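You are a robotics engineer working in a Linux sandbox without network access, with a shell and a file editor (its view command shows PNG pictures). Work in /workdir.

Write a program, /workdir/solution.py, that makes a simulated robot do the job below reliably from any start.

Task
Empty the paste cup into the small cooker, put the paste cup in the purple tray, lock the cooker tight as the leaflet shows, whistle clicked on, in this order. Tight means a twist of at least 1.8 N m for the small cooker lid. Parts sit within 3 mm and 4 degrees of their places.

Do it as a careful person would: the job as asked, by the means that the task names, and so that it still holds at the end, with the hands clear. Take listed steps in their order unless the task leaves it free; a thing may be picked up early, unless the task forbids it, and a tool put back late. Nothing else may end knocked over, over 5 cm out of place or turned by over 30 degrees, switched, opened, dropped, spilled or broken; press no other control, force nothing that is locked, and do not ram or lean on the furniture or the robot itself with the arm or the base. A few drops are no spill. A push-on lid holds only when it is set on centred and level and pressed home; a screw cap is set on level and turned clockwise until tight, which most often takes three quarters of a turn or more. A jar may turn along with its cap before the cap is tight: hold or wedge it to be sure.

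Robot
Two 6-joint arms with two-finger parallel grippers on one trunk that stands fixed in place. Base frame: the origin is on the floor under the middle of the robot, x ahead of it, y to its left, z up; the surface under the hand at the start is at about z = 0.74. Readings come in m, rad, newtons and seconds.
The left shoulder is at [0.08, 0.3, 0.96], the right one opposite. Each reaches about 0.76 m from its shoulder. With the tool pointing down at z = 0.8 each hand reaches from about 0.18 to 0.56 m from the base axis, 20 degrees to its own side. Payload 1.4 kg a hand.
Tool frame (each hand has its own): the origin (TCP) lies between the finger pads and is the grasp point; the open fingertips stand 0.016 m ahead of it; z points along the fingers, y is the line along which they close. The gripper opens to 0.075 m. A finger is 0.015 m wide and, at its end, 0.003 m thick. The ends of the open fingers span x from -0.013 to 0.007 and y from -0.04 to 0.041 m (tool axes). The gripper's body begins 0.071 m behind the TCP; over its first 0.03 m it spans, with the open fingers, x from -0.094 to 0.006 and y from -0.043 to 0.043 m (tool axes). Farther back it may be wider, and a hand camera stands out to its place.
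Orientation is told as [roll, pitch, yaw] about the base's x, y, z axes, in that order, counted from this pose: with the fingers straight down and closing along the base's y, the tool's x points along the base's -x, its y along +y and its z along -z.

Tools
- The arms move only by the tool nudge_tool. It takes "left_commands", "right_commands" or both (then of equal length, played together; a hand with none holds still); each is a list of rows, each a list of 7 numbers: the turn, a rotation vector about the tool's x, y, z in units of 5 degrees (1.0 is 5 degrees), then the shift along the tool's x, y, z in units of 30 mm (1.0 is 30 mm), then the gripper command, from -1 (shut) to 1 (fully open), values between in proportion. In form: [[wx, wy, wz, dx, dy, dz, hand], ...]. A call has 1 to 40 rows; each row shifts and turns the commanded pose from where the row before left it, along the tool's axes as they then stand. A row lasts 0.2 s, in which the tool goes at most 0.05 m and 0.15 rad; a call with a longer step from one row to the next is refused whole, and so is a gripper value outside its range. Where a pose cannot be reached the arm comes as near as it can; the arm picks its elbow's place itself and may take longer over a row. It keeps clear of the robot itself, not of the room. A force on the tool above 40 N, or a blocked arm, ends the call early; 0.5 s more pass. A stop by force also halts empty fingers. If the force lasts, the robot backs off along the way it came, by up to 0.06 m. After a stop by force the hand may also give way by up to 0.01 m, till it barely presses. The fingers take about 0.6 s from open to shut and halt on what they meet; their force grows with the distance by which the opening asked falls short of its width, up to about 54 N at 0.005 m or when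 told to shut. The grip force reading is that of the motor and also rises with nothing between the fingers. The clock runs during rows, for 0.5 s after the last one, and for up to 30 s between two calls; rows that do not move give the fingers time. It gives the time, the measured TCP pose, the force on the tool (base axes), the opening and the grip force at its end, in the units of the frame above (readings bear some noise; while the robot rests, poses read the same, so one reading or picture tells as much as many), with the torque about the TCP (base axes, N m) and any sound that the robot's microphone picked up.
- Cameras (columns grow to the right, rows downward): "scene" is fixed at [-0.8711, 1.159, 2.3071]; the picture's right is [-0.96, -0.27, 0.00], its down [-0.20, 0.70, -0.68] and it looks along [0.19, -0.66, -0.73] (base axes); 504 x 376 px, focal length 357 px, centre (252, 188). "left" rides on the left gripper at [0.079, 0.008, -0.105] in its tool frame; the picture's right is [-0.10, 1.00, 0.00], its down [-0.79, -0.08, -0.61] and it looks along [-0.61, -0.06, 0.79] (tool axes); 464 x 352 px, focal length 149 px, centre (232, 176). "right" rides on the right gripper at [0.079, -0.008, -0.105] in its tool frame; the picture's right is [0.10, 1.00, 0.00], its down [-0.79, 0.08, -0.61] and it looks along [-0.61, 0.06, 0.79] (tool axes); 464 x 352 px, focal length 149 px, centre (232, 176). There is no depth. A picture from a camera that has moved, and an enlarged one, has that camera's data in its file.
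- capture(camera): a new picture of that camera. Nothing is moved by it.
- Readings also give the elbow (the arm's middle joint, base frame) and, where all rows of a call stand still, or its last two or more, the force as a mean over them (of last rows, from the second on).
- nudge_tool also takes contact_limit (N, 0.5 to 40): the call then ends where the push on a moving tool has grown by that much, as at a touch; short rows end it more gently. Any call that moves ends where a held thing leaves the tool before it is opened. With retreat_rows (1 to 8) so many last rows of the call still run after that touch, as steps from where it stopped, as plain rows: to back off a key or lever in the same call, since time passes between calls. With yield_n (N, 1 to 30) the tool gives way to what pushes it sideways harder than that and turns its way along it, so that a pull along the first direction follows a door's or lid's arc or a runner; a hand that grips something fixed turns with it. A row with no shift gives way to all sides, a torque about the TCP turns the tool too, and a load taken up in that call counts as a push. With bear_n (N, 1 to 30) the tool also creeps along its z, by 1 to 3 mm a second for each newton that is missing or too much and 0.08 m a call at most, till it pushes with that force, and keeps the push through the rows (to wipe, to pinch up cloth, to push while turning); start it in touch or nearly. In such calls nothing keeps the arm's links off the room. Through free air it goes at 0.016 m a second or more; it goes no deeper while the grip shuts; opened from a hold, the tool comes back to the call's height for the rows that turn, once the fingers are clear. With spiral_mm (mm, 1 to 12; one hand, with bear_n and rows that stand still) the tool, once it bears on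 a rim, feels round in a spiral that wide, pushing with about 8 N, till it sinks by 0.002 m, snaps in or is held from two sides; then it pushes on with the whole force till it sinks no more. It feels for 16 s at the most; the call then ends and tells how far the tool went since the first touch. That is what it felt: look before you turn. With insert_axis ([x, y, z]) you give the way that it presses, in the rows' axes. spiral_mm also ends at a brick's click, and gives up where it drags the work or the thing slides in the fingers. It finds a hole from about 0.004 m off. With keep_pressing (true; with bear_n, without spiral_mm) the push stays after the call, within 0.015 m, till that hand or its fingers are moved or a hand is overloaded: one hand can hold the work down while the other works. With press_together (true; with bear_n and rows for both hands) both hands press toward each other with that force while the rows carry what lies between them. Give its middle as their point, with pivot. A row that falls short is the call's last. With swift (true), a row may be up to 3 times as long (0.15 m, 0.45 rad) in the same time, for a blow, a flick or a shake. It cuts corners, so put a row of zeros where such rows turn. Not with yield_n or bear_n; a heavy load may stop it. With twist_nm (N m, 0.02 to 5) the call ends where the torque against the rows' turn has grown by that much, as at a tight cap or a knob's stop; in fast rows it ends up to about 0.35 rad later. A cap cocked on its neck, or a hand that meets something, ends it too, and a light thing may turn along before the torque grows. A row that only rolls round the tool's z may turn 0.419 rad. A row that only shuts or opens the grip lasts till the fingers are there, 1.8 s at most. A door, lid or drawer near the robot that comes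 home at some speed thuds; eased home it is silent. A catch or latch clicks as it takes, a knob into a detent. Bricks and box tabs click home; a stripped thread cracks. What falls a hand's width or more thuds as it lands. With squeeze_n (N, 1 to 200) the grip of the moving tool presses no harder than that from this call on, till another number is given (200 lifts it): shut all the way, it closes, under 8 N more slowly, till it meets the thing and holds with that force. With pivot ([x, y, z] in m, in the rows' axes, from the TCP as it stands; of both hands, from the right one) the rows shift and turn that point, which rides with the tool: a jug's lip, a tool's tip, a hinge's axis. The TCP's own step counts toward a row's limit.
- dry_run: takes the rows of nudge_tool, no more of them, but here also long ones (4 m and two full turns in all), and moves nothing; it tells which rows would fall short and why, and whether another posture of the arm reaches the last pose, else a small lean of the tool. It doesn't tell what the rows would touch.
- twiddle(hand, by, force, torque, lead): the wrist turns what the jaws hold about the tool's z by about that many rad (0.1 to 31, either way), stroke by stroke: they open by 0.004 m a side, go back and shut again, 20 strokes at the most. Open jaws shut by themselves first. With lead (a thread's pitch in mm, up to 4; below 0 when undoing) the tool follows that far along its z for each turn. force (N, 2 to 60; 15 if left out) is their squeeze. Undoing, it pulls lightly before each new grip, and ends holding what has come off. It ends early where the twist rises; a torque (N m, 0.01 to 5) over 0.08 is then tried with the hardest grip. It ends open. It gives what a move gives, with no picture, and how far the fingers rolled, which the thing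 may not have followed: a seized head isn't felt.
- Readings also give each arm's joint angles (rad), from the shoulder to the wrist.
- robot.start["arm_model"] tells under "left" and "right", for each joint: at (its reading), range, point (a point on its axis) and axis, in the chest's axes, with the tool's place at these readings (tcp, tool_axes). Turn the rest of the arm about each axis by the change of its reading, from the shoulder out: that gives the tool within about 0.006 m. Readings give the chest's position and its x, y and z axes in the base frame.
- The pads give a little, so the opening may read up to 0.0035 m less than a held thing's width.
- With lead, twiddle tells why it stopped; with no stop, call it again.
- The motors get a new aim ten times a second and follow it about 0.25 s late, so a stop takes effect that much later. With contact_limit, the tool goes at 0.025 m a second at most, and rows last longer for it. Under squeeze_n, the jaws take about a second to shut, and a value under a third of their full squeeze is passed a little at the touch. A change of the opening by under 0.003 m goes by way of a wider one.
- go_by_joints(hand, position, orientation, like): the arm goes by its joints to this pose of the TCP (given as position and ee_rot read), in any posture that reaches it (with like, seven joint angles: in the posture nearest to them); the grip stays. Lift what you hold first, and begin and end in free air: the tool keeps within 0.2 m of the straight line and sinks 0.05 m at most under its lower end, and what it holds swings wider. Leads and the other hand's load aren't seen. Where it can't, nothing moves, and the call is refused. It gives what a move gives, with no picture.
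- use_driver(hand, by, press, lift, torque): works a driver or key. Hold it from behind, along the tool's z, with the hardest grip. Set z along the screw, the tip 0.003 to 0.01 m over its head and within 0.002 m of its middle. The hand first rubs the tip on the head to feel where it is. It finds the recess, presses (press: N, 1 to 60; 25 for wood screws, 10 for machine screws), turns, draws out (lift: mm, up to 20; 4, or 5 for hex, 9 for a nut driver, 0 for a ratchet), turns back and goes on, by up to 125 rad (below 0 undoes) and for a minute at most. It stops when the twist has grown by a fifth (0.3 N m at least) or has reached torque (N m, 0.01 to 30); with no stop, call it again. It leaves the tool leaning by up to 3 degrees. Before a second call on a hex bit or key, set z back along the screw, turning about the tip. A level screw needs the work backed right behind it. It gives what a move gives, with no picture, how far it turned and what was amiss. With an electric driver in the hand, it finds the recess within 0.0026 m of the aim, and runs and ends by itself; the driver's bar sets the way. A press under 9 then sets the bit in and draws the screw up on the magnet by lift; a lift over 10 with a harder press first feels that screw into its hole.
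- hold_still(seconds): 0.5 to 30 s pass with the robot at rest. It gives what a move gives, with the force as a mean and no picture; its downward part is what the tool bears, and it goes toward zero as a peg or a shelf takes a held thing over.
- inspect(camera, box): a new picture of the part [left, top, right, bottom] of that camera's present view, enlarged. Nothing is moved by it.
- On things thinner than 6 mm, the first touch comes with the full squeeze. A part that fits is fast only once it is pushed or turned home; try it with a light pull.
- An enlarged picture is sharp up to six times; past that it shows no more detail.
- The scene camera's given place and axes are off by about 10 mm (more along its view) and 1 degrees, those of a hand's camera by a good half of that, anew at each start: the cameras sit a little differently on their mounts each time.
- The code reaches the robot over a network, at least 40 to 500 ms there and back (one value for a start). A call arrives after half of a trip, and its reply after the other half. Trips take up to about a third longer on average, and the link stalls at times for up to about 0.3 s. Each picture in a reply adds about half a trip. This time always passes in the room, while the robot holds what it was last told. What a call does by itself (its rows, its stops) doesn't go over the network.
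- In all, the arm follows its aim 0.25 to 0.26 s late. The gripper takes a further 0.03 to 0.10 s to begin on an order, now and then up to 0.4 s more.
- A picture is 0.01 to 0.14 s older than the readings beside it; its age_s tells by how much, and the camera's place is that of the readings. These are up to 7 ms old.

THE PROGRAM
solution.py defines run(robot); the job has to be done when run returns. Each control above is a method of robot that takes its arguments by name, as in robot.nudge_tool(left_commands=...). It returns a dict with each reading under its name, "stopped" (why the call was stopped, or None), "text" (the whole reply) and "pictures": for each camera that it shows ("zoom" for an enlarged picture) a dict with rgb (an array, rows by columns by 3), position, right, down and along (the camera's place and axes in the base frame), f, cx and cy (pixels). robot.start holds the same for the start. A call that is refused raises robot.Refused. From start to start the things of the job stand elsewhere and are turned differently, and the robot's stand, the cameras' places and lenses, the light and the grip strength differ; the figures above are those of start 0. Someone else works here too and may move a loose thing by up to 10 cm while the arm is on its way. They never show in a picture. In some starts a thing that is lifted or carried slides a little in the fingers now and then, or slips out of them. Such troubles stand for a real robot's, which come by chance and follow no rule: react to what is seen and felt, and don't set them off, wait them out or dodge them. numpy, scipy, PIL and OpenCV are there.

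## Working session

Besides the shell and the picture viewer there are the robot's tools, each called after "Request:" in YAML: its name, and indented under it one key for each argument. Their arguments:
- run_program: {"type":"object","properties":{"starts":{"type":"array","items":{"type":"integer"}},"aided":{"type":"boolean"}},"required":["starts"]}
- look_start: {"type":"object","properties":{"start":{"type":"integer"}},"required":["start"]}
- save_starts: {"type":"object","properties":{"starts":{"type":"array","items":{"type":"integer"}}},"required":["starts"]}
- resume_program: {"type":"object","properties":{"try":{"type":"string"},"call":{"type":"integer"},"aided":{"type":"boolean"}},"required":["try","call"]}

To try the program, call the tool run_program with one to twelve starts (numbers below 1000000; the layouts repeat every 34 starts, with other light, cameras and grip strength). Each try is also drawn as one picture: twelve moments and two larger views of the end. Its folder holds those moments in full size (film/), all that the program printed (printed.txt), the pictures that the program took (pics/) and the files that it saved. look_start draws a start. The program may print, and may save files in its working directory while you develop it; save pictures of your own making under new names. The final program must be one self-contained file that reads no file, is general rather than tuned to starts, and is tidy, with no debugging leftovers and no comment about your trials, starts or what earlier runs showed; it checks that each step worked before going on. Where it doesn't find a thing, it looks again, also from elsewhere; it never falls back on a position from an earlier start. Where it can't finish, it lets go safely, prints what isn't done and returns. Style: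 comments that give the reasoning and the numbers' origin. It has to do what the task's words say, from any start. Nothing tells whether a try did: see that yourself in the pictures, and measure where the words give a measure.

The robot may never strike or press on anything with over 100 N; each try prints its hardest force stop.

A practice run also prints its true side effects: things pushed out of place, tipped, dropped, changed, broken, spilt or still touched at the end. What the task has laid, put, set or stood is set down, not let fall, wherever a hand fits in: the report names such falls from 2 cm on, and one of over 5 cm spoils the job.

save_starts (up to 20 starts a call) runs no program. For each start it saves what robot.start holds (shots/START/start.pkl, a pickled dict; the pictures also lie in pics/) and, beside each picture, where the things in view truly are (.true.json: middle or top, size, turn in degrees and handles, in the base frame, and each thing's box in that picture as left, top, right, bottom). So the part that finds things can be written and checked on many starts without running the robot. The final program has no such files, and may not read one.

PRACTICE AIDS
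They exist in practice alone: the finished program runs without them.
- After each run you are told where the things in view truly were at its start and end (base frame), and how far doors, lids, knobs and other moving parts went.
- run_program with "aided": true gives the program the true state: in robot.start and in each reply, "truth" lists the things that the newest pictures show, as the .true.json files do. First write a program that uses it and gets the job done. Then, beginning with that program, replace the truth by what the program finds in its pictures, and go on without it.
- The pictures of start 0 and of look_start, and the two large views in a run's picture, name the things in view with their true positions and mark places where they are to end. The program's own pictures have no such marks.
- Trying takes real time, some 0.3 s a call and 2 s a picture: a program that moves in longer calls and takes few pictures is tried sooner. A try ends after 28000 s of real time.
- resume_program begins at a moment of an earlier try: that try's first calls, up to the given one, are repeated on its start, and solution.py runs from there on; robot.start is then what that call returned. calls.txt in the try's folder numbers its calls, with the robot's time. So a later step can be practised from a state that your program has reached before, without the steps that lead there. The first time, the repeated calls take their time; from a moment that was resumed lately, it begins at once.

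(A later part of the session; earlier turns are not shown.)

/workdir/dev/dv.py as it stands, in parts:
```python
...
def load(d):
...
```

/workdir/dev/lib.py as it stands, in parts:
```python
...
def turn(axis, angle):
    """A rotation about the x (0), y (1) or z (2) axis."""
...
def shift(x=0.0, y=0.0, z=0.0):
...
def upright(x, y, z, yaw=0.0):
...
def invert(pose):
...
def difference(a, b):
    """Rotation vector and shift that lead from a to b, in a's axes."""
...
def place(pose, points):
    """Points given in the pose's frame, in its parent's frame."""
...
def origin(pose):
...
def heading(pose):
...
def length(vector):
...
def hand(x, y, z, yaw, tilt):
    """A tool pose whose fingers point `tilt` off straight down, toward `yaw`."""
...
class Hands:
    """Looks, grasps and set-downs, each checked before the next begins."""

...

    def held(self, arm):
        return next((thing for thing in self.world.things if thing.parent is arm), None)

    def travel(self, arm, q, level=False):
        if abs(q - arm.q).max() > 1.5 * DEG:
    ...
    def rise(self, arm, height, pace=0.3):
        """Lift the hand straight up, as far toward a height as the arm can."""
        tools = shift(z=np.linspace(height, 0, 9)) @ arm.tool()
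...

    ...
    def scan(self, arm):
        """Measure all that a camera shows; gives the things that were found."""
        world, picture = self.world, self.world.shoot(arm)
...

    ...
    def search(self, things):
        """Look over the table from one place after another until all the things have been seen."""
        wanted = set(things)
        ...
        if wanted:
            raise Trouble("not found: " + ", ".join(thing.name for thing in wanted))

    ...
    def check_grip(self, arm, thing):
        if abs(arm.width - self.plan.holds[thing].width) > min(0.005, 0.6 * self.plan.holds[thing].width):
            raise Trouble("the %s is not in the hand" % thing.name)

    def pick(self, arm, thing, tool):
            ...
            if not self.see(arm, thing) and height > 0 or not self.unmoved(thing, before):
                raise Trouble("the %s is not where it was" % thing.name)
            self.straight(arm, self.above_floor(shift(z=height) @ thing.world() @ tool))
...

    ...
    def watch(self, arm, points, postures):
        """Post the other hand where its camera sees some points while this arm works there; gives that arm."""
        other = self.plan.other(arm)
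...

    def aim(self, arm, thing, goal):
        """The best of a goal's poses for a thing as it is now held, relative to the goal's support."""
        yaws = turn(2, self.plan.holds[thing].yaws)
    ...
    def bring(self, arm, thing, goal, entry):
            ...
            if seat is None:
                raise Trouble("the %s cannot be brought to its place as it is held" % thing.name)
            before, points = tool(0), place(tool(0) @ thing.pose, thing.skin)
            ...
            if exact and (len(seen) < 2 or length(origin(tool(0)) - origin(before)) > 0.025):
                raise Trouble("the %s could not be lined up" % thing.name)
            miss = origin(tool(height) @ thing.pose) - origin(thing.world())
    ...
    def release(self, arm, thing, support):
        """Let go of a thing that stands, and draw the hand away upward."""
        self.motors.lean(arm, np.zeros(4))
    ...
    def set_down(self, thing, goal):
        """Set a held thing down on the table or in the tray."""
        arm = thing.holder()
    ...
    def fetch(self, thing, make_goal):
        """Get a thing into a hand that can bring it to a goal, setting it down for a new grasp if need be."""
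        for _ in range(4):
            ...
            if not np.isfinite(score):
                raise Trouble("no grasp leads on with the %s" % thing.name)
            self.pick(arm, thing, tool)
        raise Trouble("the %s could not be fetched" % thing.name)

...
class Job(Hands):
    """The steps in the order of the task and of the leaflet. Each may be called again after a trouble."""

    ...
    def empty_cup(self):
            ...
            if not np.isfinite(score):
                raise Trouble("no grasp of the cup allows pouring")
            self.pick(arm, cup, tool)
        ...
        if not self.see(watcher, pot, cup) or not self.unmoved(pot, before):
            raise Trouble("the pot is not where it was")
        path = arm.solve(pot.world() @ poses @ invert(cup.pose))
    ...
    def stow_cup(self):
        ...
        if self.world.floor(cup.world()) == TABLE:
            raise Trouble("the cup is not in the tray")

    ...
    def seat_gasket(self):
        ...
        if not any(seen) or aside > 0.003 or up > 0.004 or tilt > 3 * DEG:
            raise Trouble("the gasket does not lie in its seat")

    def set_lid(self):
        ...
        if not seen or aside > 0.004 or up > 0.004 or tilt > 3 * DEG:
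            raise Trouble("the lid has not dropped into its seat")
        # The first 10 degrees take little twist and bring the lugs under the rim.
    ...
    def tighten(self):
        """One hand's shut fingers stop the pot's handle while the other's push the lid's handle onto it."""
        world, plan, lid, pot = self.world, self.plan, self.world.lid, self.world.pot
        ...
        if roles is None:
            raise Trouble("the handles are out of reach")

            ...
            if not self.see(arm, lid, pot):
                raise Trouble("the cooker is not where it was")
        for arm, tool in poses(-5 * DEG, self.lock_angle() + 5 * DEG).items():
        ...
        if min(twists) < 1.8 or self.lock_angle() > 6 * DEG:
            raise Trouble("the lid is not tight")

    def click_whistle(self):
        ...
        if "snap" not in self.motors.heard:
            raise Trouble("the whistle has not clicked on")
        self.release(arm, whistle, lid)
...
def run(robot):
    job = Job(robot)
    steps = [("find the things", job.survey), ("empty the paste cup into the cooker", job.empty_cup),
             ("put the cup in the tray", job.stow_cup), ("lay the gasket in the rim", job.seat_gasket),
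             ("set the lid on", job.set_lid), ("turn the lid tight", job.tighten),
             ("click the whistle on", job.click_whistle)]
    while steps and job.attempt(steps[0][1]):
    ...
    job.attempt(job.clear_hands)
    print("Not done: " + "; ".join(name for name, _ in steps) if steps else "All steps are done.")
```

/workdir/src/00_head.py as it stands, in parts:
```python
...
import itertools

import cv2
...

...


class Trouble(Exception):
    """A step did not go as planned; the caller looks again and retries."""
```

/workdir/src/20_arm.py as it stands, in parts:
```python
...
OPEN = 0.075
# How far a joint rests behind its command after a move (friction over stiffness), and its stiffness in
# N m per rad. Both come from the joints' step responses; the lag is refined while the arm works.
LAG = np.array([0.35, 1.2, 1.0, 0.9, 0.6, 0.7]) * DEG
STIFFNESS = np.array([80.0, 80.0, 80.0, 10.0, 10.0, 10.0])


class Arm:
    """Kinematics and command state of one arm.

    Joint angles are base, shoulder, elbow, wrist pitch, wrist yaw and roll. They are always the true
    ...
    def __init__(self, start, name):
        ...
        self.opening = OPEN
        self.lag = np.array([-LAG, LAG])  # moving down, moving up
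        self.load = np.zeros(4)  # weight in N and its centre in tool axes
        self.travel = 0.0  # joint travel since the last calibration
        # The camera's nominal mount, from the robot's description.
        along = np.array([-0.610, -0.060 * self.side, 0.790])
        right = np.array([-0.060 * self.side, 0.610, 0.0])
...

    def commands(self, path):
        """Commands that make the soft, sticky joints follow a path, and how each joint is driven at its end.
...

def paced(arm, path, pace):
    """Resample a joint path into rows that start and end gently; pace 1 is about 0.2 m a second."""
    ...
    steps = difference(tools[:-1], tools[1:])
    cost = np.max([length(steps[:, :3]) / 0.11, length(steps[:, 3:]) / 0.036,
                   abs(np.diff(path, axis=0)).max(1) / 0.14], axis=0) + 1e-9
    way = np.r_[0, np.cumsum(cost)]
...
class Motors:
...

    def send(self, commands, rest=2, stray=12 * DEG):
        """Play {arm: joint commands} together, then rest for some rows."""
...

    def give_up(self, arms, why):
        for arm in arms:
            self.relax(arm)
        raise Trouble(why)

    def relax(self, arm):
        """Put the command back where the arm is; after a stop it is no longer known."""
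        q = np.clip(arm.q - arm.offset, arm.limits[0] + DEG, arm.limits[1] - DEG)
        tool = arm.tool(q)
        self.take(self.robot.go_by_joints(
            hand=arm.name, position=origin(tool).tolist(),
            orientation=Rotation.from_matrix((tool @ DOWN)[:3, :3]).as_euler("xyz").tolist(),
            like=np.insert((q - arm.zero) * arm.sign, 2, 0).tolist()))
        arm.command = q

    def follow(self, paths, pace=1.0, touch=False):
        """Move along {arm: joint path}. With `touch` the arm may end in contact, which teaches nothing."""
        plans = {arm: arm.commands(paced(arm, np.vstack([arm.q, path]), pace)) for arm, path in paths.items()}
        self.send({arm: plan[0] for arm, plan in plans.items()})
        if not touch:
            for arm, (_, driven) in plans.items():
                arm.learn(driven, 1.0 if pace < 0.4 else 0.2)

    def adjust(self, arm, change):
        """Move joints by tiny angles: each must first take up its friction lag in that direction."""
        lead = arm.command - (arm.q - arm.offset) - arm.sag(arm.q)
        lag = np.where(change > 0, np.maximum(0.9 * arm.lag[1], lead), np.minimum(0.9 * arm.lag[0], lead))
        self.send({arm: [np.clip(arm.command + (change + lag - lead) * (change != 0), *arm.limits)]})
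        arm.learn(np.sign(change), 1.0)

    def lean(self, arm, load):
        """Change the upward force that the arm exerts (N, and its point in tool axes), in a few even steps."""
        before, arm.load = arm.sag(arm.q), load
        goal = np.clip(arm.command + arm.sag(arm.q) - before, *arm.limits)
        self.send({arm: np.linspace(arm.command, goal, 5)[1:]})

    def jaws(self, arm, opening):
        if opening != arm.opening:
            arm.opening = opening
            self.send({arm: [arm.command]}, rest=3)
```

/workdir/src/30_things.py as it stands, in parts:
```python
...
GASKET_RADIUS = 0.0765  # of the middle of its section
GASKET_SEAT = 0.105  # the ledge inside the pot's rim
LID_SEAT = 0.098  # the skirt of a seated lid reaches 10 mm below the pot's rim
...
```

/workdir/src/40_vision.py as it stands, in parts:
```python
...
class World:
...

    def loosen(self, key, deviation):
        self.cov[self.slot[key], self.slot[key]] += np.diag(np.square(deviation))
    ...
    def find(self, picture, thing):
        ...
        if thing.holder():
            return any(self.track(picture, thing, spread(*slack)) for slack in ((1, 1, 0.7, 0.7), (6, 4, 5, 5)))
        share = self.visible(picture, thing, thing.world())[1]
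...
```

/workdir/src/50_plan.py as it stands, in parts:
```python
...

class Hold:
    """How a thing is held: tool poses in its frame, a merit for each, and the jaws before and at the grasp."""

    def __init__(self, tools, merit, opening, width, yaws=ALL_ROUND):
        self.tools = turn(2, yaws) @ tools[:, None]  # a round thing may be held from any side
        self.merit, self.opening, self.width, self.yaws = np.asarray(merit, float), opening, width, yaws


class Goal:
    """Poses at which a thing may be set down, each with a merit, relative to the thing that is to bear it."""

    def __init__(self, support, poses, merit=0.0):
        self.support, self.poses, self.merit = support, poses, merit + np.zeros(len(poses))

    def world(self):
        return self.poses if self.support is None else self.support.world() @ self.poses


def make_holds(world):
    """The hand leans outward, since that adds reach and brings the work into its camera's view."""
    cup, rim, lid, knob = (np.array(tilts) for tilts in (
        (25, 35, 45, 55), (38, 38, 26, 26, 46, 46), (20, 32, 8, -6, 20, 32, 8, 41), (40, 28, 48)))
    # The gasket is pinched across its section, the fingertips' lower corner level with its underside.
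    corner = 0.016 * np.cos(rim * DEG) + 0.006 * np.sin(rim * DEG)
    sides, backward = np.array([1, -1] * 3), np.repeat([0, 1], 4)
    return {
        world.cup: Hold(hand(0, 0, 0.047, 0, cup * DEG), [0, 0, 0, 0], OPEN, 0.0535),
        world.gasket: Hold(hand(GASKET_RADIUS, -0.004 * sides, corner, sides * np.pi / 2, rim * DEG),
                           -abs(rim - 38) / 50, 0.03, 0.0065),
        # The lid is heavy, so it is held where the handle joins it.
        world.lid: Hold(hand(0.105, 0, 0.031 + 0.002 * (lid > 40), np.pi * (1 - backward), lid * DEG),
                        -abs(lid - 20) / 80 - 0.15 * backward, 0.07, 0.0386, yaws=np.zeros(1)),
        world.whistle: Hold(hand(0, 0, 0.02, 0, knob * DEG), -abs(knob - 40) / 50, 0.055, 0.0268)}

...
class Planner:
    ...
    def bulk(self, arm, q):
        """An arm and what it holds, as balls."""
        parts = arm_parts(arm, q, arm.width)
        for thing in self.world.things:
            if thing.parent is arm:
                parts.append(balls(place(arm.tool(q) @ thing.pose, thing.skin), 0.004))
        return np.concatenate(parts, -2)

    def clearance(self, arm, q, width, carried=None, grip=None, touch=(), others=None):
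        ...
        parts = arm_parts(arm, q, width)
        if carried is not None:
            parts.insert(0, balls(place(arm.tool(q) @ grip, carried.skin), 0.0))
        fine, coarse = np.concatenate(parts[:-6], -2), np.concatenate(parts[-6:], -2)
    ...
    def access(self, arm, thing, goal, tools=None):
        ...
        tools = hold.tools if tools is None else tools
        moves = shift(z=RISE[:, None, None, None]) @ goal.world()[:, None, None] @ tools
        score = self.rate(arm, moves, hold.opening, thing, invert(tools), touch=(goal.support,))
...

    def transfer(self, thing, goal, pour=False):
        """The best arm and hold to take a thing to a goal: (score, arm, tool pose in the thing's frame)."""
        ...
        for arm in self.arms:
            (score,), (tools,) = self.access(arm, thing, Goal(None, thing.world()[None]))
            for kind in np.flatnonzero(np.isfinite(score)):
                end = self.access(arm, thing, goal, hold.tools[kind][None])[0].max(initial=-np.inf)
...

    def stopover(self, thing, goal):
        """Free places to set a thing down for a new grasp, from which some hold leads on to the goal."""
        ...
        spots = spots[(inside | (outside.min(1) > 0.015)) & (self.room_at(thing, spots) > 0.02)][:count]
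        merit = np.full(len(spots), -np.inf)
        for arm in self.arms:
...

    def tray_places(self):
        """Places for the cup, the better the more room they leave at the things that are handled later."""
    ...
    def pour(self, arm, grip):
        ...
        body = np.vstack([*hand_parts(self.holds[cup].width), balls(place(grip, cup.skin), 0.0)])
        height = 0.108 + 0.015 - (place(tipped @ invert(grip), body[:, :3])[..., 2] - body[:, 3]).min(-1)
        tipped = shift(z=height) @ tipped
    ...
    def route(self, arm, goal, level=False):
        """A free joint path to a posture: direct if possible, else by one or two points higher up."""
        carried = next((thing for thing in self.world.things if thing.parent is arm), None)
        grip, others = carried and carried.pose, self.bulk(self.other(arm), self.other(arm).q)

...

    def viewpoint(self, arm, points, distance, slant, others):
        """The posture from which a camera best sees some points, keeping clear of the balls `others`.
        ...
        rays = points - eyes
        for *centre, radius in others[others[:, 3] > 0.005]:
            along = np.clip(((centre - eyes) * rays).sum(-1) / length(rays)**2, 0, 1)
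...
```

View /workdir/tmp/m.png

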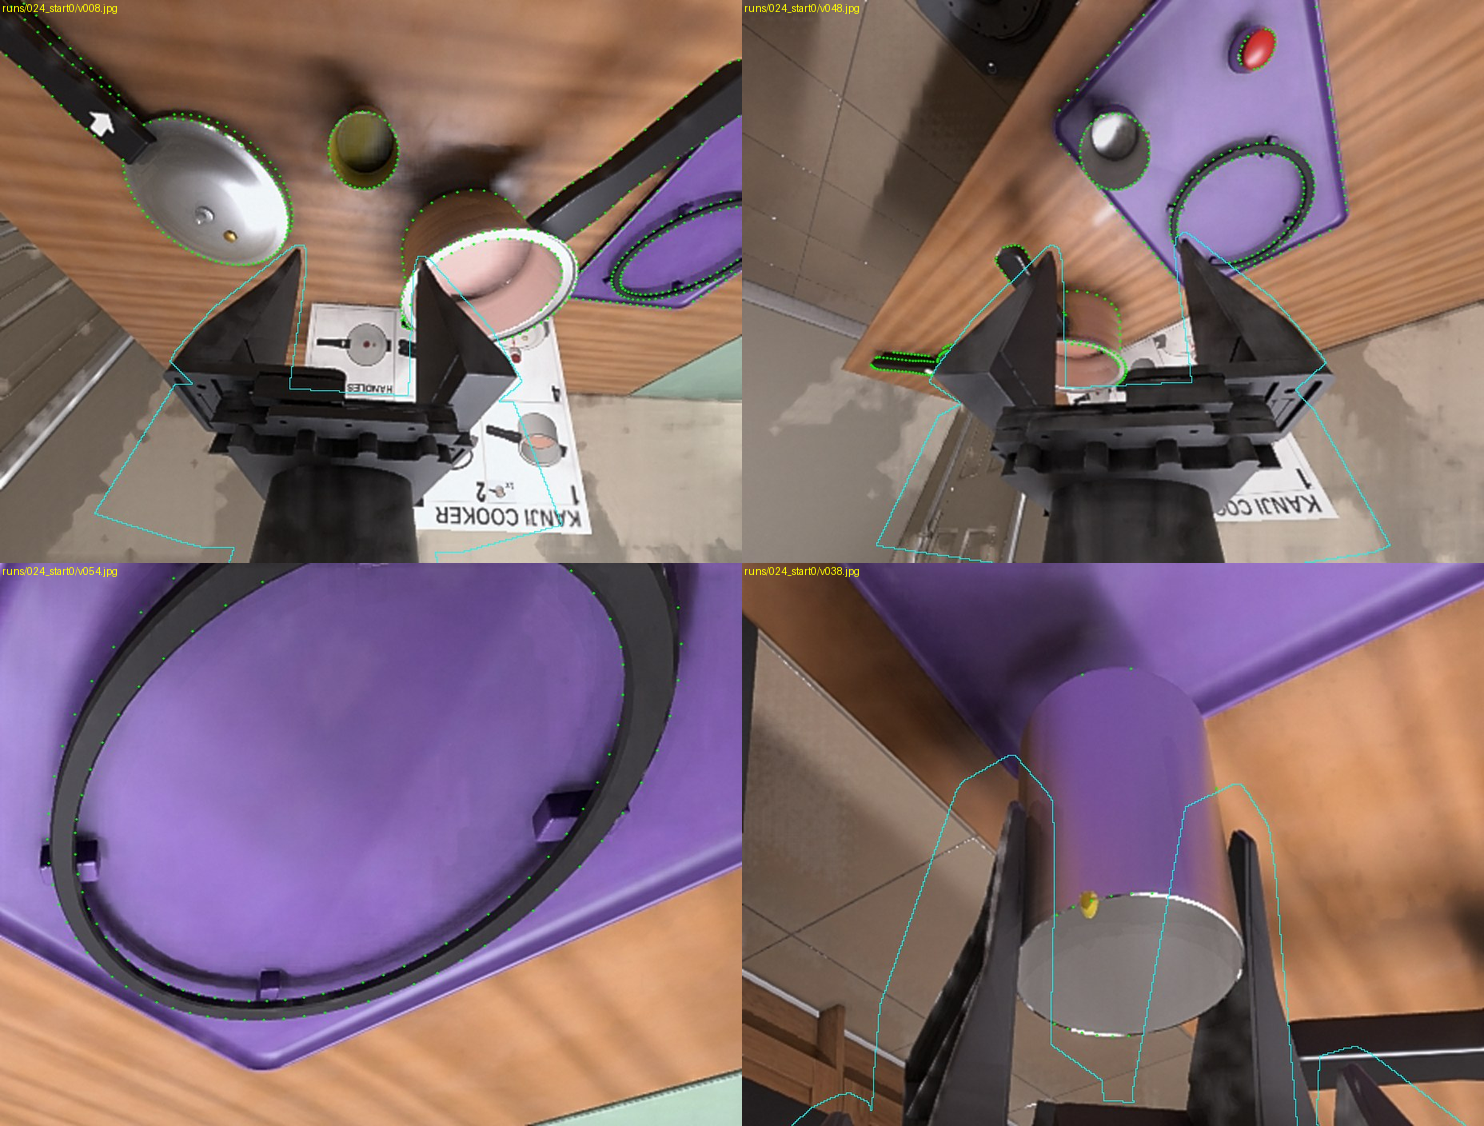

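```bash
cd /workdir && mkdir -p old && cp -r src old/src_a && python3 - <<'E'
import re
p='src/20_arm.py'; s=open(p).read()
def sub(a,b):
    global s
    assert s.count(a)==1,(s.count(a),a); s=s.replace(a,b)
def between(a,b,new):
    global s
    i=s.index(a); j=s.index(b,i) if b else len(s); s=s[:i]+new+s[j:]
between('# How far a joint rests','class Arm','''# How far a joint rests behind its command after a move (friction over stiffness), and its stiffness in
# N m per rad. Both come from the joints' step responses; the lag is refined while the arm works.
LAG = np.array([0.4, 1.1, 0.85, 0.9, 0.6, 0.6]) * DEG
STIFFNESS = np.array([80.0, 80.0, 80.0, 10.0, 10.0, 10.0])
SCATTER = 0.7 * DEG  # sticking and slipping never changes the lag by more than this
SHOULDER = np.eye(6)[1]  # a positive turn of it lowers the hand


''')
sub('''        self.lag = np.array([-LAG, LAG])  # moving down, moving up
''','''        self.lag, self.bias = LAG.copy(), np.zeros(6)  # the bias is the lead that the arm's own weight takes
''')
sub('''        self.travel = 0.0  # joint travel since the last calibration
''','''        self.travel = 0.0  # joint travel since the last calibration
        self.lifted = None  # the posture in which it lifted what it holds
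''')
between('    def commands(self, path):','def paced','''    def lead(self):
        """How far the command leads each joint, beyond what the weights take."""
        return self.command - (self.q - self.offset) - self.sag(self.q) - self.bias

    def aim(self, q, lead=0.0):
        """The command for a posture. With no lead, friction holds the joints equally well both ways."""
        return np.clip(q - self.offset + self.sag(q) + self.bias + lead, *self.limits)

    def commands(self, path):
        """Commands that make the soft, sticky joints follow a path, and how each joint is driven at its end.

        A joint only moves once its command leads it by the friction lag, so the lead swings over to that
        lag as soon as the path asks for about 0.15 degrees in a new direction.
        """
        last, lead, commands, driven = self.q, self.lead(), [], np.zeros(6)
        for q in path:
            change, last = q - last, q
            lead = lead + 14 * change
            driven = np.where(abs(change) < 1e-9, driven, np.sign(lead) * (abs(lead) >= self.lag))
            lead = np.clip(lead, -self.lag, self.lag)
            commands.append(self.aim(q, lead))
        return np.array(commands), driven

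    def learn(self, driven):
        """After a move through free air, each driven joint shows its lag. What is no mere scatter counts in full."""
        surprise = (self.lead() - driven * self.lag) * abs(driven)
        scatter = np.clip(surprise, -SCATTER, SCATTER)
        self.bias = self.bias + surprise - 0.7 * scatter
        self.lag = np.clip(self.lag + 0.1 * scatter * driven, 0.6 * LAG, 1.6 * LAG)


''')
sub('''length(steps[:, :3]) / 0.11, length(steps[:, 3:]) / 0.036,
                   abs(np.diff(path, axis=0)).max(1) / 0.14]''','''length(steps[:, :3]) / 0.13, length(steps[:, 3:]) / 0.04,
                   abs(np.diff(path, axis=0)).max(1) / 0.16]''')
sub('def send(self, commands, rest=2, stray=12 * DEG):','def send(self, commands, rest=1, stray=12 * DEG):')
between('    def give_up(self, arms, why):',None,'''    def give_up(self, arms, why):
        """After a stop the robot takes its command back to about where the arm stands."""
        for arm in arms:
            arm.command = arm.aim(arm.q)
        raise Trouble(why)

    def follow(self, paths, pace=1.0, touch=False):
        """Move along {arm: joint path}. With `touch` the arm may end in contact, which teaches nothing."""
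        plans = {arm: arm.commands(paced(arm, np.vstack([arm.q, path]), pace)) for arm, path in paths.items()}
        self.send({arm: plan[0] for arm, plan in plans.items()})
        if not touch:
            for arm, (_, driven) in plans.items():
                arm.learn(driven)

    def adjust(self, arm, change):
        """Move joints by tiny angles: each must first take up its friction lag in that direction."""
        way, lead = np.sign(change), arm.lead()
        lead = np.where(way == 0, lead, way * np.maximum(0.9 * arm.lag, way * lead))
        self.send({arm: [arm.aim(arm.q + change, lead)]})
        arm.learn(way)

    def sink(self, arm, point, depth):
        """Lower a point of the tool at 2 cm a second with the shoulder alone.

        Whatever friction does, the point then stays on one known arc. Each millimetre that it is
        stopped short presses with about 0.4 N.
        """
        angles = np.linspace(0, -depth / arm.jacobian(arm.q, point)[2, 1], int(abs(depth) / 0.004) + 2)
        self.send({arm: [arm.aim(arm.q + angle * SHOULDER, arm.lag * SHOULDER) for angle in angles]})

    def lean(self, arm, load):
        """Change the upward force that the arm exerts (N, and its point in tool axes), in a few even steps."""
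        before, arm.load = arm.sag(arm.q), load
        goal = np.clip(arm.command + arm.sag(arm.q) - before, *arm.limits)
        self.send({arm: np.linspace(arm.command, goal, 5)[1:]})

    def jaws(self, arm, opening):
        """Set the opening while the arm rests without pushing."""
        arm.opening = opening
        self.send({arm: [arm.aim(arm.q)]}, rest=3)
''')
open(p,'w').write(s)

p='src/00_head.py'; s=open(p).read()
between('class Trouble',None,'''class Trouble(Exception):
    """A step did not go as planned. The work goes on with a fresh look, from the step `redo` if one is named."""

    def __init__(self, what, redo=None):
        super().__init__(what)
        self.redo = redo
''')
open(p,'w').write(s)

p='src/50_plan.py'; s=open(p).read()
sub('''        if carried is not None:
            parts.insert''','''        if grip is not None:
            parts.insert''')
sub('''    def transfer(self, thing, goal, pour=False):''','''    def grasps(self, arm, thing):
        """For each kind of hold: the best score for a thing where it is, and that tool pose in its frame."""
        hold = self.holds[thing]
        moves = shift(z=RISE[:, None, None]) @ thing.world() @ hold.tools
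        score = self.rate(arm, moves, hold.opening, thing, touch=(thing.parent,))
        return score.max(-1), hold.tools[np.arange(len(score)), score.argmax(-1)]

    def transfer(self, thing, goal, pour=False):''')
sub('''            (score,), (tools,) = self.access(arm, thing, Goal(None, thing.world()[None]))
''','''            score, tools = self.grasps(arm, thing)
''')
open(p,'w').write(s)
E
cat > src/60_hands.py <<'E'
# ------------------------------------------------------------ looking, handling

# Places of the left hand (x, y, z, tilt) from which its camera looks over the table; the right one's are mirrored.
LOOKOUTS = [(0.33, 0.3, 1.08, 20), (0.35, 0.1, 1.05, 18), (0.44, 0.42, 1.0, 12), (0.42, 0.2, 1.02, 12),
            (0.5, 0.15, 0.99, 32), (0.5, 0.45, 0.99, 32), (0.28, 0.45, 1.04, 5), (0.28, 0.1, 1.04, 5)]
HOVER = 0.012  # a thing is lined up this far above its first touch; the hand's height scatters by up to 6 mm
BEYOND = 0.004  # and it is lowered this much too far, so that it surely touches


def lookout(arm, x, y, z, tilt):
    return arm.solve(hand(x, y * arm.side, z, 0, tilt * DEG))


def gauge(tool, ahead, aside, up):
    """Turns a miss into multiples of what is allowed (mm): level along the hand, along its jaws, and upward."""
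    jaws = tool[:3, 1]
    return np.array([np.cross(jaws, [0, 0, 1]) / ahead, jaws / aside, [0, 0, 1 / up]]) * 1000


class Hands:
    """Looks, grasps and set-downs, each checked before the next begins."""

    def __init__(self, robot):
        self.motors = Motors(robot)
        self.world = World(self.motors)
        self.plan = Planner(self.world)
        self.arms = self.motors.arms

    def travel(self, arm, q):
        held = self.world.held(arm)
        if abs(q - arm.q).max() > 1.5 * DEG:
            self.motors.follow({arm: self.plan.route(arm, q, level=held is self.world.cup)}, 0.65 if held else 1.0)

    def straight(self, arm, tool, pace=0.3):
        self.motors.follow({arm: self.plan.line(arm, tool)}, pace)

    def rise(self, arm, height, pace=0.3):
        """Lift the hand straight up, as far toward a height as the arm can."""
        tools = shift(z=np.linspace(height, 0, 9)) @ arm.tool()
        self.straight(arm, tools[np.argmax(arm.slack(arm.solve(tools)) > min(DEG, arm.slack(arm.q) - 1e-6))], pace)

    def park(self, arm):
        """Take an empty hand to its own side, and a full one back to where it lifted its load."""
        aside = arm.solve(hand(0.3, 0.48 * arm.side, 1.08, 35 * DEG * arm.side, 20 * DEG))
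        self.travel(arm, arm.lifted if self.world.held(arm) else aside)

    def make_way(self, arm, *postures):
        """Park the other arm if it is near this one's way through some postures."""
        other = self.plan.other(arm)
        way = np.vstack([np.linspace(a, b, 6)[1:] for a, b in zip((arm.q, *postures), postures)])
        if gap_between(self.plan.bulk(arm, way), self.plan.bulk(other, other.q)).min() < 0.06:
            self.park(other)

    def settle(self, arm, point, goal, allowed):
        """Bring a point of the tool to a place; `allowed` is a gauge for the miss.

        Friction leaves each joint about 0.25 degrees off. The wrist has the shortest lever, so it does
        the fine work, and the shoulder moves only for what the wrist cannot do.
        """
        for _ in range(4):
            miss = allowed @ (goal - place(arm.tool(), point[None])[0])
            if abs(miss).max() < 1:
                return
            slopes = allowed @ arm.jacobian(arm.q, point)
            for joints in ([3, 4], [1, 3, 4]):
                change = np.zeros(6)
                change[joints] = np.linalg.lstsq(slopes[:, joints], miss, rcond=None)[0]
                if abs(miss - slopes @ change).max() < 0.8:
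                    break
            self.motors.adjust(arm, np.clip(change, -2 * DEG, 2 * DEG) * (abs(change) > 0.1 * DEG))

    def see(self, arm, *things):
        """Measure things in one enlarged picture; gives those that were found."""
        picture = self.world.shoot(arm, self.world.frame(arm, things))
        return [thing for thing in things if self.world.find(picture, thing)]

    def scan(self, arm):
        """Measure all that a camera shows; gives the things that were found."""
        world, picture = self.world, self.world.shoot(arm)
        if world.leaflet.pose is None:
            world.detect(picture, world.leaflet)
        return [thing for thing in world.things if thing.edges and not thing.hidden and world.find(picture, thing)]

    def search(self, things):
        """Look over the table from one place after another until all the things have been seen."""
        wanted = {thing for thing in things if not thing.holder()}
        for spot, arm in itertools.product(LOOKOUTS, self.arms[::-1]):
            if wanted and not self.world.held(arm):
                try:
                    self.make_way(arm, lookout(arm, *spot))
                    self.travel(arm, lookout(arm, *spot))
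                except Trouble:
                    continue
                wanted -= set(self.scan(arm))
        if wanted:
            raise Trouble("not found: " + ", ".join(sorted(thing.name for thing in wanted)))

    def look_at(self, thing):
        """Look down on a thing with the nearest empty hand, and give that arm."""
        free = [arm for arm in self.arms if not self.world.held(arm)]
        arm = min(free, key=lambda arm: length(arm.base - origin(thing.world())))
        q = self.plan.viewpoint(arm, place(thing.world(), thing.skin), 0.2 + 0.6 * thing.size, 15 * DEG)
        if q is not None:
            self.make_way(arm, q)
            self.travel(arm, q)
        if thing not in self.scan(arm):
            raise Trouble("the %s is not where it was" % thing.name)
        return arm

    def gripped(self, arm, thing):
        """The jaws show a thing's width to within the give of the pads, a sixth of it or 2.5 mm."""
        width = self.plan.holds[thing].width
        return abs(arm.width - width) < max(0.0025, width / 6)

    def check_grip(self, arm, thing):
        if not self.gripped(arm, thing):
            raise Trouble("the %s is not in the hand" % thing.name)

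    def unmoved(self, thing, before):
        step = difference(before, thing.world())
        return length(step[3:]) < 0.02 and abs(step[2]) < 10 * DEG * thing.turns + np.pi * (not thing.turns)

    def grasp_pose(self, thing, tool):
        """A grasp in the base frame, raised if the fingertips would dig into the table or clamp the pot's rim."""
        pose = thing.world() @ tool
        floor = origin(self.world.pot.world())[2] + POT_TOP + 0.001 if thing.parent is self.world.pot else self.world.floor(pose)
        tips = place(pose, np.array([[0.0056, 0, 0.016], [-0.0044, 0, 0.016]]))
        return shift(z=max(0, floor - tips[:, 2].min())) @ pose

    def pick(self, arm, thing, tool):
        """Grasp a thing with the tool at a pose in its frame, and lift it. Does nothing if it has been moved."""
        world, hold, before = self.world, self.plan.holds[thing], thing.world()
        high = arm.solve(shift(z=np.array([0.11, 0.09, 0.075, RISE[-1]])) @ before @ tool)
        high = high[np.argmax(np.r_[arm.slack(high[:-1]) > SLACK, True])]
        self.make_way(arm, high, arm.solve(before @ tool))
        arm.opening = hold.opening
        self.travel(arm, high)
        # From high up the thing shows whole; the second look, close by, leaves little way to err on.
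        for height in (thing.skin[:, 2].max() - tool[2, 3] + 0.03, 0):
            if thing not in (self.scan(arm) if height else self.see(arm, thing)):
                raise Trouble("the %s is not where it was" % thing.name)
            if not self.unmoved(thing, before):
                return self.rise(arm, 0.04 * (not height))
            self.straight(arm, shift(z=height) @ self.grasp_pose(thing, tool))
        pose = self.grasp_pose(thing, tool)
        self.settle(arm, np.zeros(3), origin(pose), gauge(pose, *hold.allowed))
        self.motors.jaws(arm, 0.0)
        self.check_grip(arm, thing)
        # Shutting centres the thing between the pads; otherwise it stays as it stood.
        grip = invert(arm.tool()) @ thing.world()
        grip = shift(y=-(grip @ tool)[1, 3]) @ grip
        world.put(thing, arm.tool() @ grip, spread(2, 2, 1.5, 1.5), arm)
        arm.load, arm.lifted = np.r_[thing.weight, place(grip, thing.centre)[0]], high
        self.rise(arm, RISE[-1], 0.25)
        self.check_grip(arm, thing)

    def watch(self, arm, points, postures):
        """Post the other hand where its camera sees some points while this arm works there; gives that arm."""
        other = self.plan.other(arm)
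        bulk = np.vstack([self.plan.bulk(arm, q) for q in (arm.q, (arm.q + postures[0]) / 2, *postures)])
        q = self.plan.viewpoint(other, points, 0.27, 42 * DEG, bulk)
        if q is None:
            self.park(other)
        else:
            self.travel(other, q)
        return other

    def aim(self, arm, thing, goal):
        """The best of a goal's poses for a thing as it is now held, relative to the goal's support."""
        yaws = turn(2, self.plan.holds[thing].yaws)
        score, tools = self.plan.access(arm, thing, goal, (yaws @ invert(thing.pose))[None])
        if not np.isfinite(score).any():
            return None
        best = score[:, 0].argmax()
        return goal.poses[best] @ tools[best, 0] @ thing.pose

    def prepare(self, thing, make_goal):
        """Choose where a held thing goes, and have the other hand look at that place. Gives goal, seat and watcher."""
        arm = thing.holder()
        self.see(arm, thing)
        for _ in range(3):
            goal = make_goal()
            seat = self.aim(arm, thing, goal)
            if seat is None:
                raise Trouble("the %s cannot be brought to its place as it is held" % thing.name)
            before = goal.frame() @ seat
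            points = place(before, thing.skin)
            if goal.entry is not None:
                points = np.vstack([points, place(goal.frame(), goal.support.skin)])
            watcher = self.watch(arm, points, arm.solve(shift(z=RISE[[-1, 0]]) @ before @ invert(thing.pose)))
            if goal.support not in [None, *self.scan(watcher)]:
                raise Trouble("the %s is not where it was" % goal.support.name)
            after = goal.frame() @ seat
            if length(origin(after) - origin(before)) < 0.02 and (goal.entry is not None or self.plan.room_at(thing, after[None]) > 0.005):
                return goal, seat, watcher
        raise Trouble("the place for the %s keeps changing" % thing.name)

    def lower(self, thing, goal, seat, watcher):
        """Carry a held thing over its seat, line it up by sight, and lower it until it touches."""
        world, arm, exact = self.world, thing.holder(), goal.entry is not None
        before, pair = goal.frame() @ seat, [goal.support, thing] if exact else [thing]
        self.travel(arm, arm.solve(shift(z=RISE[-1] - 0.01) @ before @ invert(thing.pose)))
        for turn_ in range(5 if exact else 1):
            self.check_grip(arm, thing)
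            seen = set(self.see(watcher, *pair) + (self.see(arm, *pair) if thing is not world.lid else []))
            entry = shift(z=goal.entry or 0.0) @ goal.frame() @ seat
            if exact and (len(seen) < 2 or length((origin(entry) - origin(before))[:2]) > 0.02):
                raise Trouble("the %s could not be lined up" % thing.name)
            # The thing hovers on the arc along which the shoulder will lower it.
            point, q = origin(thing.pose), arm.solve(entry @ invert(thing.pose))
            arc = arm.jacobian(q, point)[:, 1]
            hover = arm.tool(q + SHOULDER * HOVER / arc[2])
            allowed = np.array([[1, 0, -arc[0] / arc[2]], [0, 1, -arc[1] / arc[2]], [0, 0, 0.12]]) / 0.0008
            miss = abs(allowed @ origin(hover @ thing.pose - thing.world())).max()
            askew = length(difference(arm.tool(), hover)[:3]) > 2 * DEG
            if miss < 1.3 + 0.15 * turn_ and not askew:
                break
            if miss > 6 or askew:
                self.straight(arm, hover, 0.25)
            if exact:
                self.settle(arm, point, origin(hover @ thing.pose), allowed)
        self.motors.sink(arm, point, origin(thing.world() - goal.frame() @ seat)[2] + BEYOND)

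    def press(self, thing, force):
        """Hand a held thing's weight over to its seat and press it down with some force more."""
        self.motors.lean(thing.holder(), np.r_[-force, origin(thing.pose)])

    def release(self, thing, support):
        """Let go of a thing that stands, and draw the hand away upward."""
        world, arm, pose = self.world, thing.holder(), thing.world()
        arm.load = np.zeros(4)
        self.motors.jaws(arm, self.plan.holds[thing].opening)
        if support in (None, world.tray):
            world.put(thing, upright(*origin(pose)[:2], world.floor(pose), heading(pose)), spread(0.3, 3, 4, 0.5))
        else:
            world.put(thing, pose, spread(2, 2, 2, 2), support)
        self.rise(arm, 0.08, 0.4)

    def set_down(self, thing, make_goal):
        """Set a held thing down on the table or in the tray."""
        self.lower(thing, *self.prepare(thing, make_goal))
        self.press(thing, 0.3)
        self.release(thing, None)

    def free_hands(self, keep=None):
        for thing in self.world.things:
            if thing.holder() and thing is not keep:
                self.set_down(thing, lambda: self.plan.free_places(thing))

    def fetch(self, thing, make_goal):
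        """Get a thing into a hand that can bring it to a goal, setting it down for a new grasp if need be."""
        self.free_hands(keep=thing)
        for _ in range(5):
            if thing.holder():
                if self.aim(thing.holder(), thing, make_goal()) is not None:
                    return
                stopover = self.plan.stopover(thing, make_goal())
                self.set_down(thing, lambda: stopover)
                self.look_at(thing)
            score, arm, tool = self.plan.transfer(thing, make_goal())
            if not np.isfinite(score):
                score, arm, tool = self.plan.transfer(thing, self.plan.stopover(thing, make_goal()))
            if not np.isfinite(score):
                raise Trouble("no grasp leads on with the %s" % thing.name)
            self.pick(arm, thing, tool)
        raise Trouble("the %s could not be fetched" % thing.name)

    def recover(self, needed):
        """After a trouble: note what is still held, draw both hands back, and look for the things needed next."""
        for arm in self.arms:
            thing = self.world.held(arm)
            if thing and self.gripped(arm, thing):
                arm.load = np.r_[thing.weight, place(thing.pose, thing.centre)[0]]
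            else:
                if thing:  # there is no telling where it fell
                    thing.pose = thing.parent = thing = None
                arm.load = np.zeros(4)
                if arm.opening == 0 and arm.width > 0.002:
                    self.motors.jaws(arm, min(arm.width + 0.02, OPEN))
            if self.plan.clearance(arm, arm.q, arm.width, thing, thing and thing.pose) < TRANSIT:
                self.rise(arm, 0.06)
        for arm in self.arms:
            if self.world.held(arm):
                self.make_way(arm, arm.lifted)
                self.park(arm)
        self.search(needed)
E
cat > src/70_job.py <<'E'
# ----------------------------------------------------------------------- job

class Job(Hands):
    """The steps in the order of the task and of the leaflet. Each may be called again after a trouble."""

    def survey(self):
        world = self.world
        things = [thing for thing in world.things if thing.edges]
        if world.tray.pose is None:
            for arm in self.arms:
                any(world.calibrate(arm) for _ in range(2))
            self.motors.follow({arm: np.linspace(arm.q, lookout(arm, *LOOKOUTS[0]), 20) for arm in self.arms})
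        self.search(things)
        feet = np.vstack([place(thing.world(), thing.skin[(thing.skin[:, 2] == 0) & (
            (length(thing.skin) < 0.1) | (thing is world.tray))]) for thing in things])[:, :2]
        world.area = feet.min(0) + 0.02, feet.max(0) - 0.02

    def pour_path(self):
        """Plan the pour for the cup as it is held, and have the other hand look at the pot. Gives poses and watcher."""
        cup, pot = self.world.cup, self.world.pot
        arm = cup.holder()
        self.see(arm, cup)
        for _ in range(3):
            score, poses = self.plan.pour(arm, cup.pose)
            if not np.isfinite(score):
                self.free_hands()
                raise Trouble("the cup cannot be tipped over the pot as it is held")
            before, path = pot.world(), arm.solve(pot.world() @ poses @ invert(cup.pose))
            watcher = self.watch(arm, place(before, pot.skin), path[[0, 4, -1]])
            if pot not in self.scan(watcher):
                break
            if self.unmoved(pot, before):
                return poses, watcher
        raise Trouble("the pot is not where it was")

    def empty_cup(self):
        cup, pot = self.world.cup, self.world.pot
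        for _ in range(3):
            if not cup.holder():
                score, arm, tool = self.plan.transfer(cup, self.plan.tray_places(), pour=True)
                if not np.isfinite(score):
                    raise Trouble("no grasp of the cup allows pouring")
                self.pick(arm, cup, tool)
        if not cup.holder():
            raise Trouble("the cup keeps moving")
        arm, (poses, watcher), before = cup.holder(), self.pour_path(), pot.world()
        path = arm.solve(before @ poses @ invert(cup.pose))
        self.travel(arm, path[0])
        # The last look is taken at 30 degrees of tilt, well before the paste runs.
        self.motors.follow({arm: path[:4]}, 0.5)
        self.check_grip(arm, cup)
        self.see(arm, cup)
        if pot not in self.see(watcher, pot) or not self.unmoved(pot, before):
            self.motors.follow({arm: path[3::-1]}, 0.5)
            raise Trouble("the pot is not where it was")
        path = arm.solve(pot.world() @ poses @ invert(cup.pose))
        self.motors.follow({arm: path[4:]}, 0.28)
        # The paste is thick: it gets time, and a light shake for what clings.
        self.motors.send({arm: [arm.command]}, rest=20)
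        self.motors.follow({arm: path[[-2, -1, -2, -1]]}, 0.8)
        self.motors.send({arm: [arm.command]}, rest=15)
        cup.weight = arm.load[0] = 0.6
        cup.spots = [(STEEL, points, weight) for _, points, weight in cup.spots]
        self.motors.follow({arm: path[::-1]}, 0.6)

    def stow_cup(self):
        world, cup = self.world, self.world.cup
        self.fetch(cup, self.plan.tray_places)
        self.set_down(cup, self.plan.tray_places)
        arm = self.look_at(cup)
        if world.floor(cup.world()) == TABLE:
            raise Trouble("the cup is not in the tray")
        # From above, paste colours the whole inside of the cup; a drop on the lip hardly counts.
        inside = [(YELLOW, np.vstack([ring(radius, 0.072, 12) for radius in (0.007, 0.014, 0.02)]), 1)]
        if world.shoot(arm, world.frame(arm, [cup])).spot_score(invert(arm.camera()) @ cup.world(), inside) > 0.15:
            raise Trouble("there is still paste in the cup", redo=self.empty_cup)

    def seated(self, thing, support, height, play):
        """Whether a thing sits level, within its play of a support's axis, and at most 4 mm too high."""
        pose = invert(support.world()) @ thing.world()
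        return length(origin(pose)[:2]) < play and abs(pose[2, 3] - height) < 0.004 and lean(pose) < 3 * DEG

    def seat_gasket(self):
        gasket, pot = self.world.gasket, self.world.pot
        # The outer finger comes to rest on the rim, with the gasket just at the top of its recess.
        goal = Goal(pot, shift(z=POT_TOP)[None], entry=0.0)
        gasket.hidden = False
        self.fetch(gasket, lambda: goal)
        arm, (_, seat, watcher) = gasket.holder(), self.prepare(gasket, lambda: goal)
        self.lower(gasket, goal, seat, watcher)
        if not self.seated(gasket, pot, POT_TOP + 0.002, 0.0025):
            raise Trouble("the gasket has strayed on the way down")
        self.release(gasket, pot)
        pot.spots[0] = (GLOSS, *pot.spots[0][1:])  # the rim now looks black as well as grey
        seen = self.see(watcher, gasket, pot) + self.see(arm, gasket, pot)
        if gasket not in seen or not self.seated(gasket, pot, GASKET_SEAT, 0.003):
            raise Trouble("the gasket does not lie in its seat")

    def set_lid(self):
        gasket, lid, pot = self.world.gasket, self.world.lid, self.world.pot
        goal = Goal(pot, upright(0, 0, LID_SEAT, LOCK_TURN)[None], entry=0.008)
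        gasket.hidden = False
        self.fetch(lid, lambda: goal)
        arm, (_, seat, watcher) = lid.holder(), self.prepare(lid, lambda: goal)
        if not self.seated(gasket, pot, GASKET_SEAT, 0.004):
            raise Trouble("the gasket has left its seat", redo=self.seat_gasket)
        gasket.hidden = True
        self.lower(lid, goal, seat, watcher)
        self.press(lid, 1.0)
        # A lid that has missed rests on the rim, 9 mm higher.
        if lid not in self.see(watcher, lid, pot) or not self.seated(lid, pot, LID_SEAT, 0.005):
            raise Trouble("the lid has not dropped into its seat")
        # The first 10 degrees take little twist and bring the lugs under the rim.
        arc = pot.world() @ turn(2, np.linspace(0, -10, 11) * DEG) @ invert(pot.world())
        self.motors.follow({arm: arm.solve(arc @ arm.tool())}, 0.15, touch=True)
        self.release(lid, pot)
        self.see(watcher, lid, pot)

    def lock_angle(self):
        return heading(invert(self.world.pot.world()) @ self.world.lid.world())

    def tighten(self):
        """One hand's shut fingers stop the pot's handle while the other's push the lid's handle onto it."""
        world, plan, lid, pot = self.world, self.plan, self.world.lid, self.world.pot
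        if not self.seated(lid, pot, LID_SEAT, 0.005):
            raise Trouble("the lid is not in its seat", redo=self.set_lid)
        (score, roles), before = plan.pushers(pot.world()), pot.world()
        if roles is None:
            raise Trouble("the handles are out of reach")

        def poses(pot_angle, lid_angle):
            return {arm: plan.push_poses(pot.world(), way, pot_angle if way > 0 else lid_angle, *pose)
                    for arm, way, *pose in roles}

        for arm in poses(0, 0):
            q = arm.solve(shift(z=0.05) @ poses(-8 * DEG, self.lock_angle() + 8 * DEG)[arm])
            if arm is roles[0][0]:
                self.make_way(arm, q)
            arm.opening = 0.0
            self.travel(arm, q)
            if lid not in self.see(arm, lid, pot) or not self.unmoved(pot, before):
                raise Trouble("the cooker is not where it was")
        beside = poses(-5 * DEG, self.lock_angle() + 5 * DEG)
        self.motors.follow({arm: plan.line(arm, tool) for arm, tool in beside.items()}, 0.3)
        for arm, tool in beside.items():
            self.settle(arm, PUSH_POINT, place(tool, PUSH_POINT[None])[0], gauge(tool, 6, 4, 2))
        self.motors.follow({arm: plan.line(arm, tool) for arm, tool in poses(0, self.lock_angle()).items()}, 0.15, touch=True)
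        radius, twists = roles[0][2], []
        for force in np.r_[2:PUSH_FORCE + 4.1] * 0.195 / radius:
            tips = {way: place(invert(pot.world()) @ arm.tool(), PUSH_POINT[None])[0] for arm, way, *_ in roles}
            apart = np.diff([np.arctan2(tips[way][1] + way * 0.014, tips[way][0]) for way in (1, -1)])[0]
            across = (pot.world() @ turn(2, apart / 2))[:3, 1]
            # Each hand is aimed where it is now, but at its proper height and radius; what the command
            # leads by is the force. The pot's side is aimed at its first place, so that nothing drifts.
            commands = {}
            for (arm, way, *_), tool in zip(roles, poses(0, apart).values()):
                q = arm.solve(tool)
                commands[arm] = [arm.aim(q, arm.deflection(q, way * force * across, PUSH_POINT))]
            self.motors.send(commands, rest=3, stray=25 * DEG)
            twists = [abs(arm.wrench[2] + np.cross(origin(arm.tool()) - origin(pot.world()), arm.wrench[3:])[2])
                      for arm in self.arms]
            # Friction makes the hand that holds read low, so the smaller reading is a lower bound.
            if force * radius >= PUSH_FORCE * 0.195 - 1e-6 and min(twists) > 2.2:
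                break
        self.motors.send({arm: np.linspace(arm.command, arm.aim(arm.solve(tool)), 8)
                          for arm, tool in poses(-6 * DEG, apart + 6 * DEG).items()})
        for arm in self.arms:
            self.rise(arm, 0.07, 0.4)
        world.loosen(pot, spread(0, 3, 3, 0))
        world.put(lid, pot.world() @ upright(0, 0, LID_SEAT, apart), spread(0.5, 3, 1, 1), pot)
        self.look_at(lid)
        if min(twists) < 1.8 or self.lock_angle() > 6 * DEG:
            raise Trouble("the lid is not tight")

    def click_whistle(self):
        whistle, lid = self.world.whistle, self.world.lid
        goal = Goal(lid, shift(z=WHISTLE_SEAT)[None], entry=0.011)
        self.fetch(whistle, lambda: goal)
        _, seat, watcher = self.prepare(whistle, lambda: goal)
        self.motors.heard = ""
        self.lower(whistle, goal, seat, watcher)
        for force in (2, 4, 6, 8):
            if "snap" not in self.motors.heard:
                self.press(whistle, force)
        if "snap" not in self.motors.heard:
            raise Trouble("the whistle has not clicked on")
        self.release(whistle, lid)
        self.see(watcher, whistle, lid)

    def withdraw(self):
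        self.free_hands()
        for arm in self.arms:
            self.park(arm)

    def work(self, steps):
        """Carry out steps of (method, things needed, words) in order. Gives the words for those not done."""
        methods, index, fresh = [step[0] for step in steps], 0, True
        troubles = dict.fromkeys(methods, 0)
        while index < len(steps) and max(troubles.values()) < 6:
            method, needed, _ = steps[index]
            try:
                if not fresh:
                    self.recover(needed)
                method()
                index, fresh = index + 1, True
            except Trouble as trouble:
                print("Trouble: %s." % trouble)
                troubles[method] += 1
                index, fresh = methods.index(trouble.redo or method), False
        return [words for _, _, words in steps[index:]]


def run(robot):
    job = Job(robot)
    tray, lid, pot, cup, gasket, whistle, _ = job.world.things
    undone = job.work([
        (job.survey, [], "find the things"),
        (job.empty_cup, [cup, pot], "empty the paste cup into the cooker"),
        (job.stow_cup, [cup, tray], "put the cup in the tray"),
        (job.seat_gasket, [gasket, pot], "lay the gasket in the rim"),
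        (job.set_lid, [lid, pot], "set the lid on"),
        (job.tighten, [lid], "turn the lid tight"),
        (job.click_whistle, [whistle, lid], "click the whistle on")])
    undone += job.work([(job.withdraw, [], "clear the hands")])
    print("Not done: %s." % "; ".join(undone) if undone else "All steps are done.")
E
python3 - <<'E'
def edit(p):
    global s,path
    path=p; s=open(p).read()
def sub(a,b):
    global s
    assert s.count(a)==1,(s.count(a),a); s=s.replace(a,b); open(path,'w').write(s)
def between(a,b,new):
    global s
    i=s.index(a); j=s.index(b,i) if b else len(s); s=s[:i]+new+s[j:]; open(path,'w').write(s)
edit('/workdir/src/30_things.py')
sub('GASKET_SEAT = 0.105','POT_TOP = 0.108\nGASKET_SEAT = 0.105')
edit('/workdir/src/40_vision.py')
sub('''    def loosen(self, key, deviation):''','''    def held(self, arm):
        return next((thing for thing in self.things if thing.parent is arm), None)

    def loosen(self, key, deviation):''')
sub('''((1, 1, 0.7, 0.7), (6, 4, 5, 5))''','''((1, 1, 0.7, 0.7), (5, 4, 4, 4), (12, 8, 9, 9))''')
edit('/workdir/src/50_plan.py')
between('class Hold:','def make_holds','''class Hold:
    """How a thing is held.

    `tools` are tool poses in its frame, each with a merit. The jaws come with `opening` and stop at
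    `width`. `allowed` is the error that the grasp bears, in mm: along the hand, along the jaws, and upward.
    """

    def __init__(self, tools, merit, opening, width, allowed, yaws=ALL_ROUND):
        self.tools = turn(2, yaws) @ tools[:, None]  # a round thing may be held from any side
        self.merit, self.opening, self.width = np.asarray(merit, float), opening, width
        self.allowed, self.yaws = allowed, yaws


class Goal:
    """Poses at which a thing may be set down, each with a merit, relative to the thing that is to bear it.

    A close fit has an `entry`: the height above the seat at which the thing must be centred.
    """

    def __init__(self, support, poses, merit=0.0, entry=None):
        self.support, self.poses, self.merit, self.entry = support, poses, merit + np.zeros(len(poses)), entry

    def frame(self):
        return np.eye(4) if self.support is None else self.support.world()


''')
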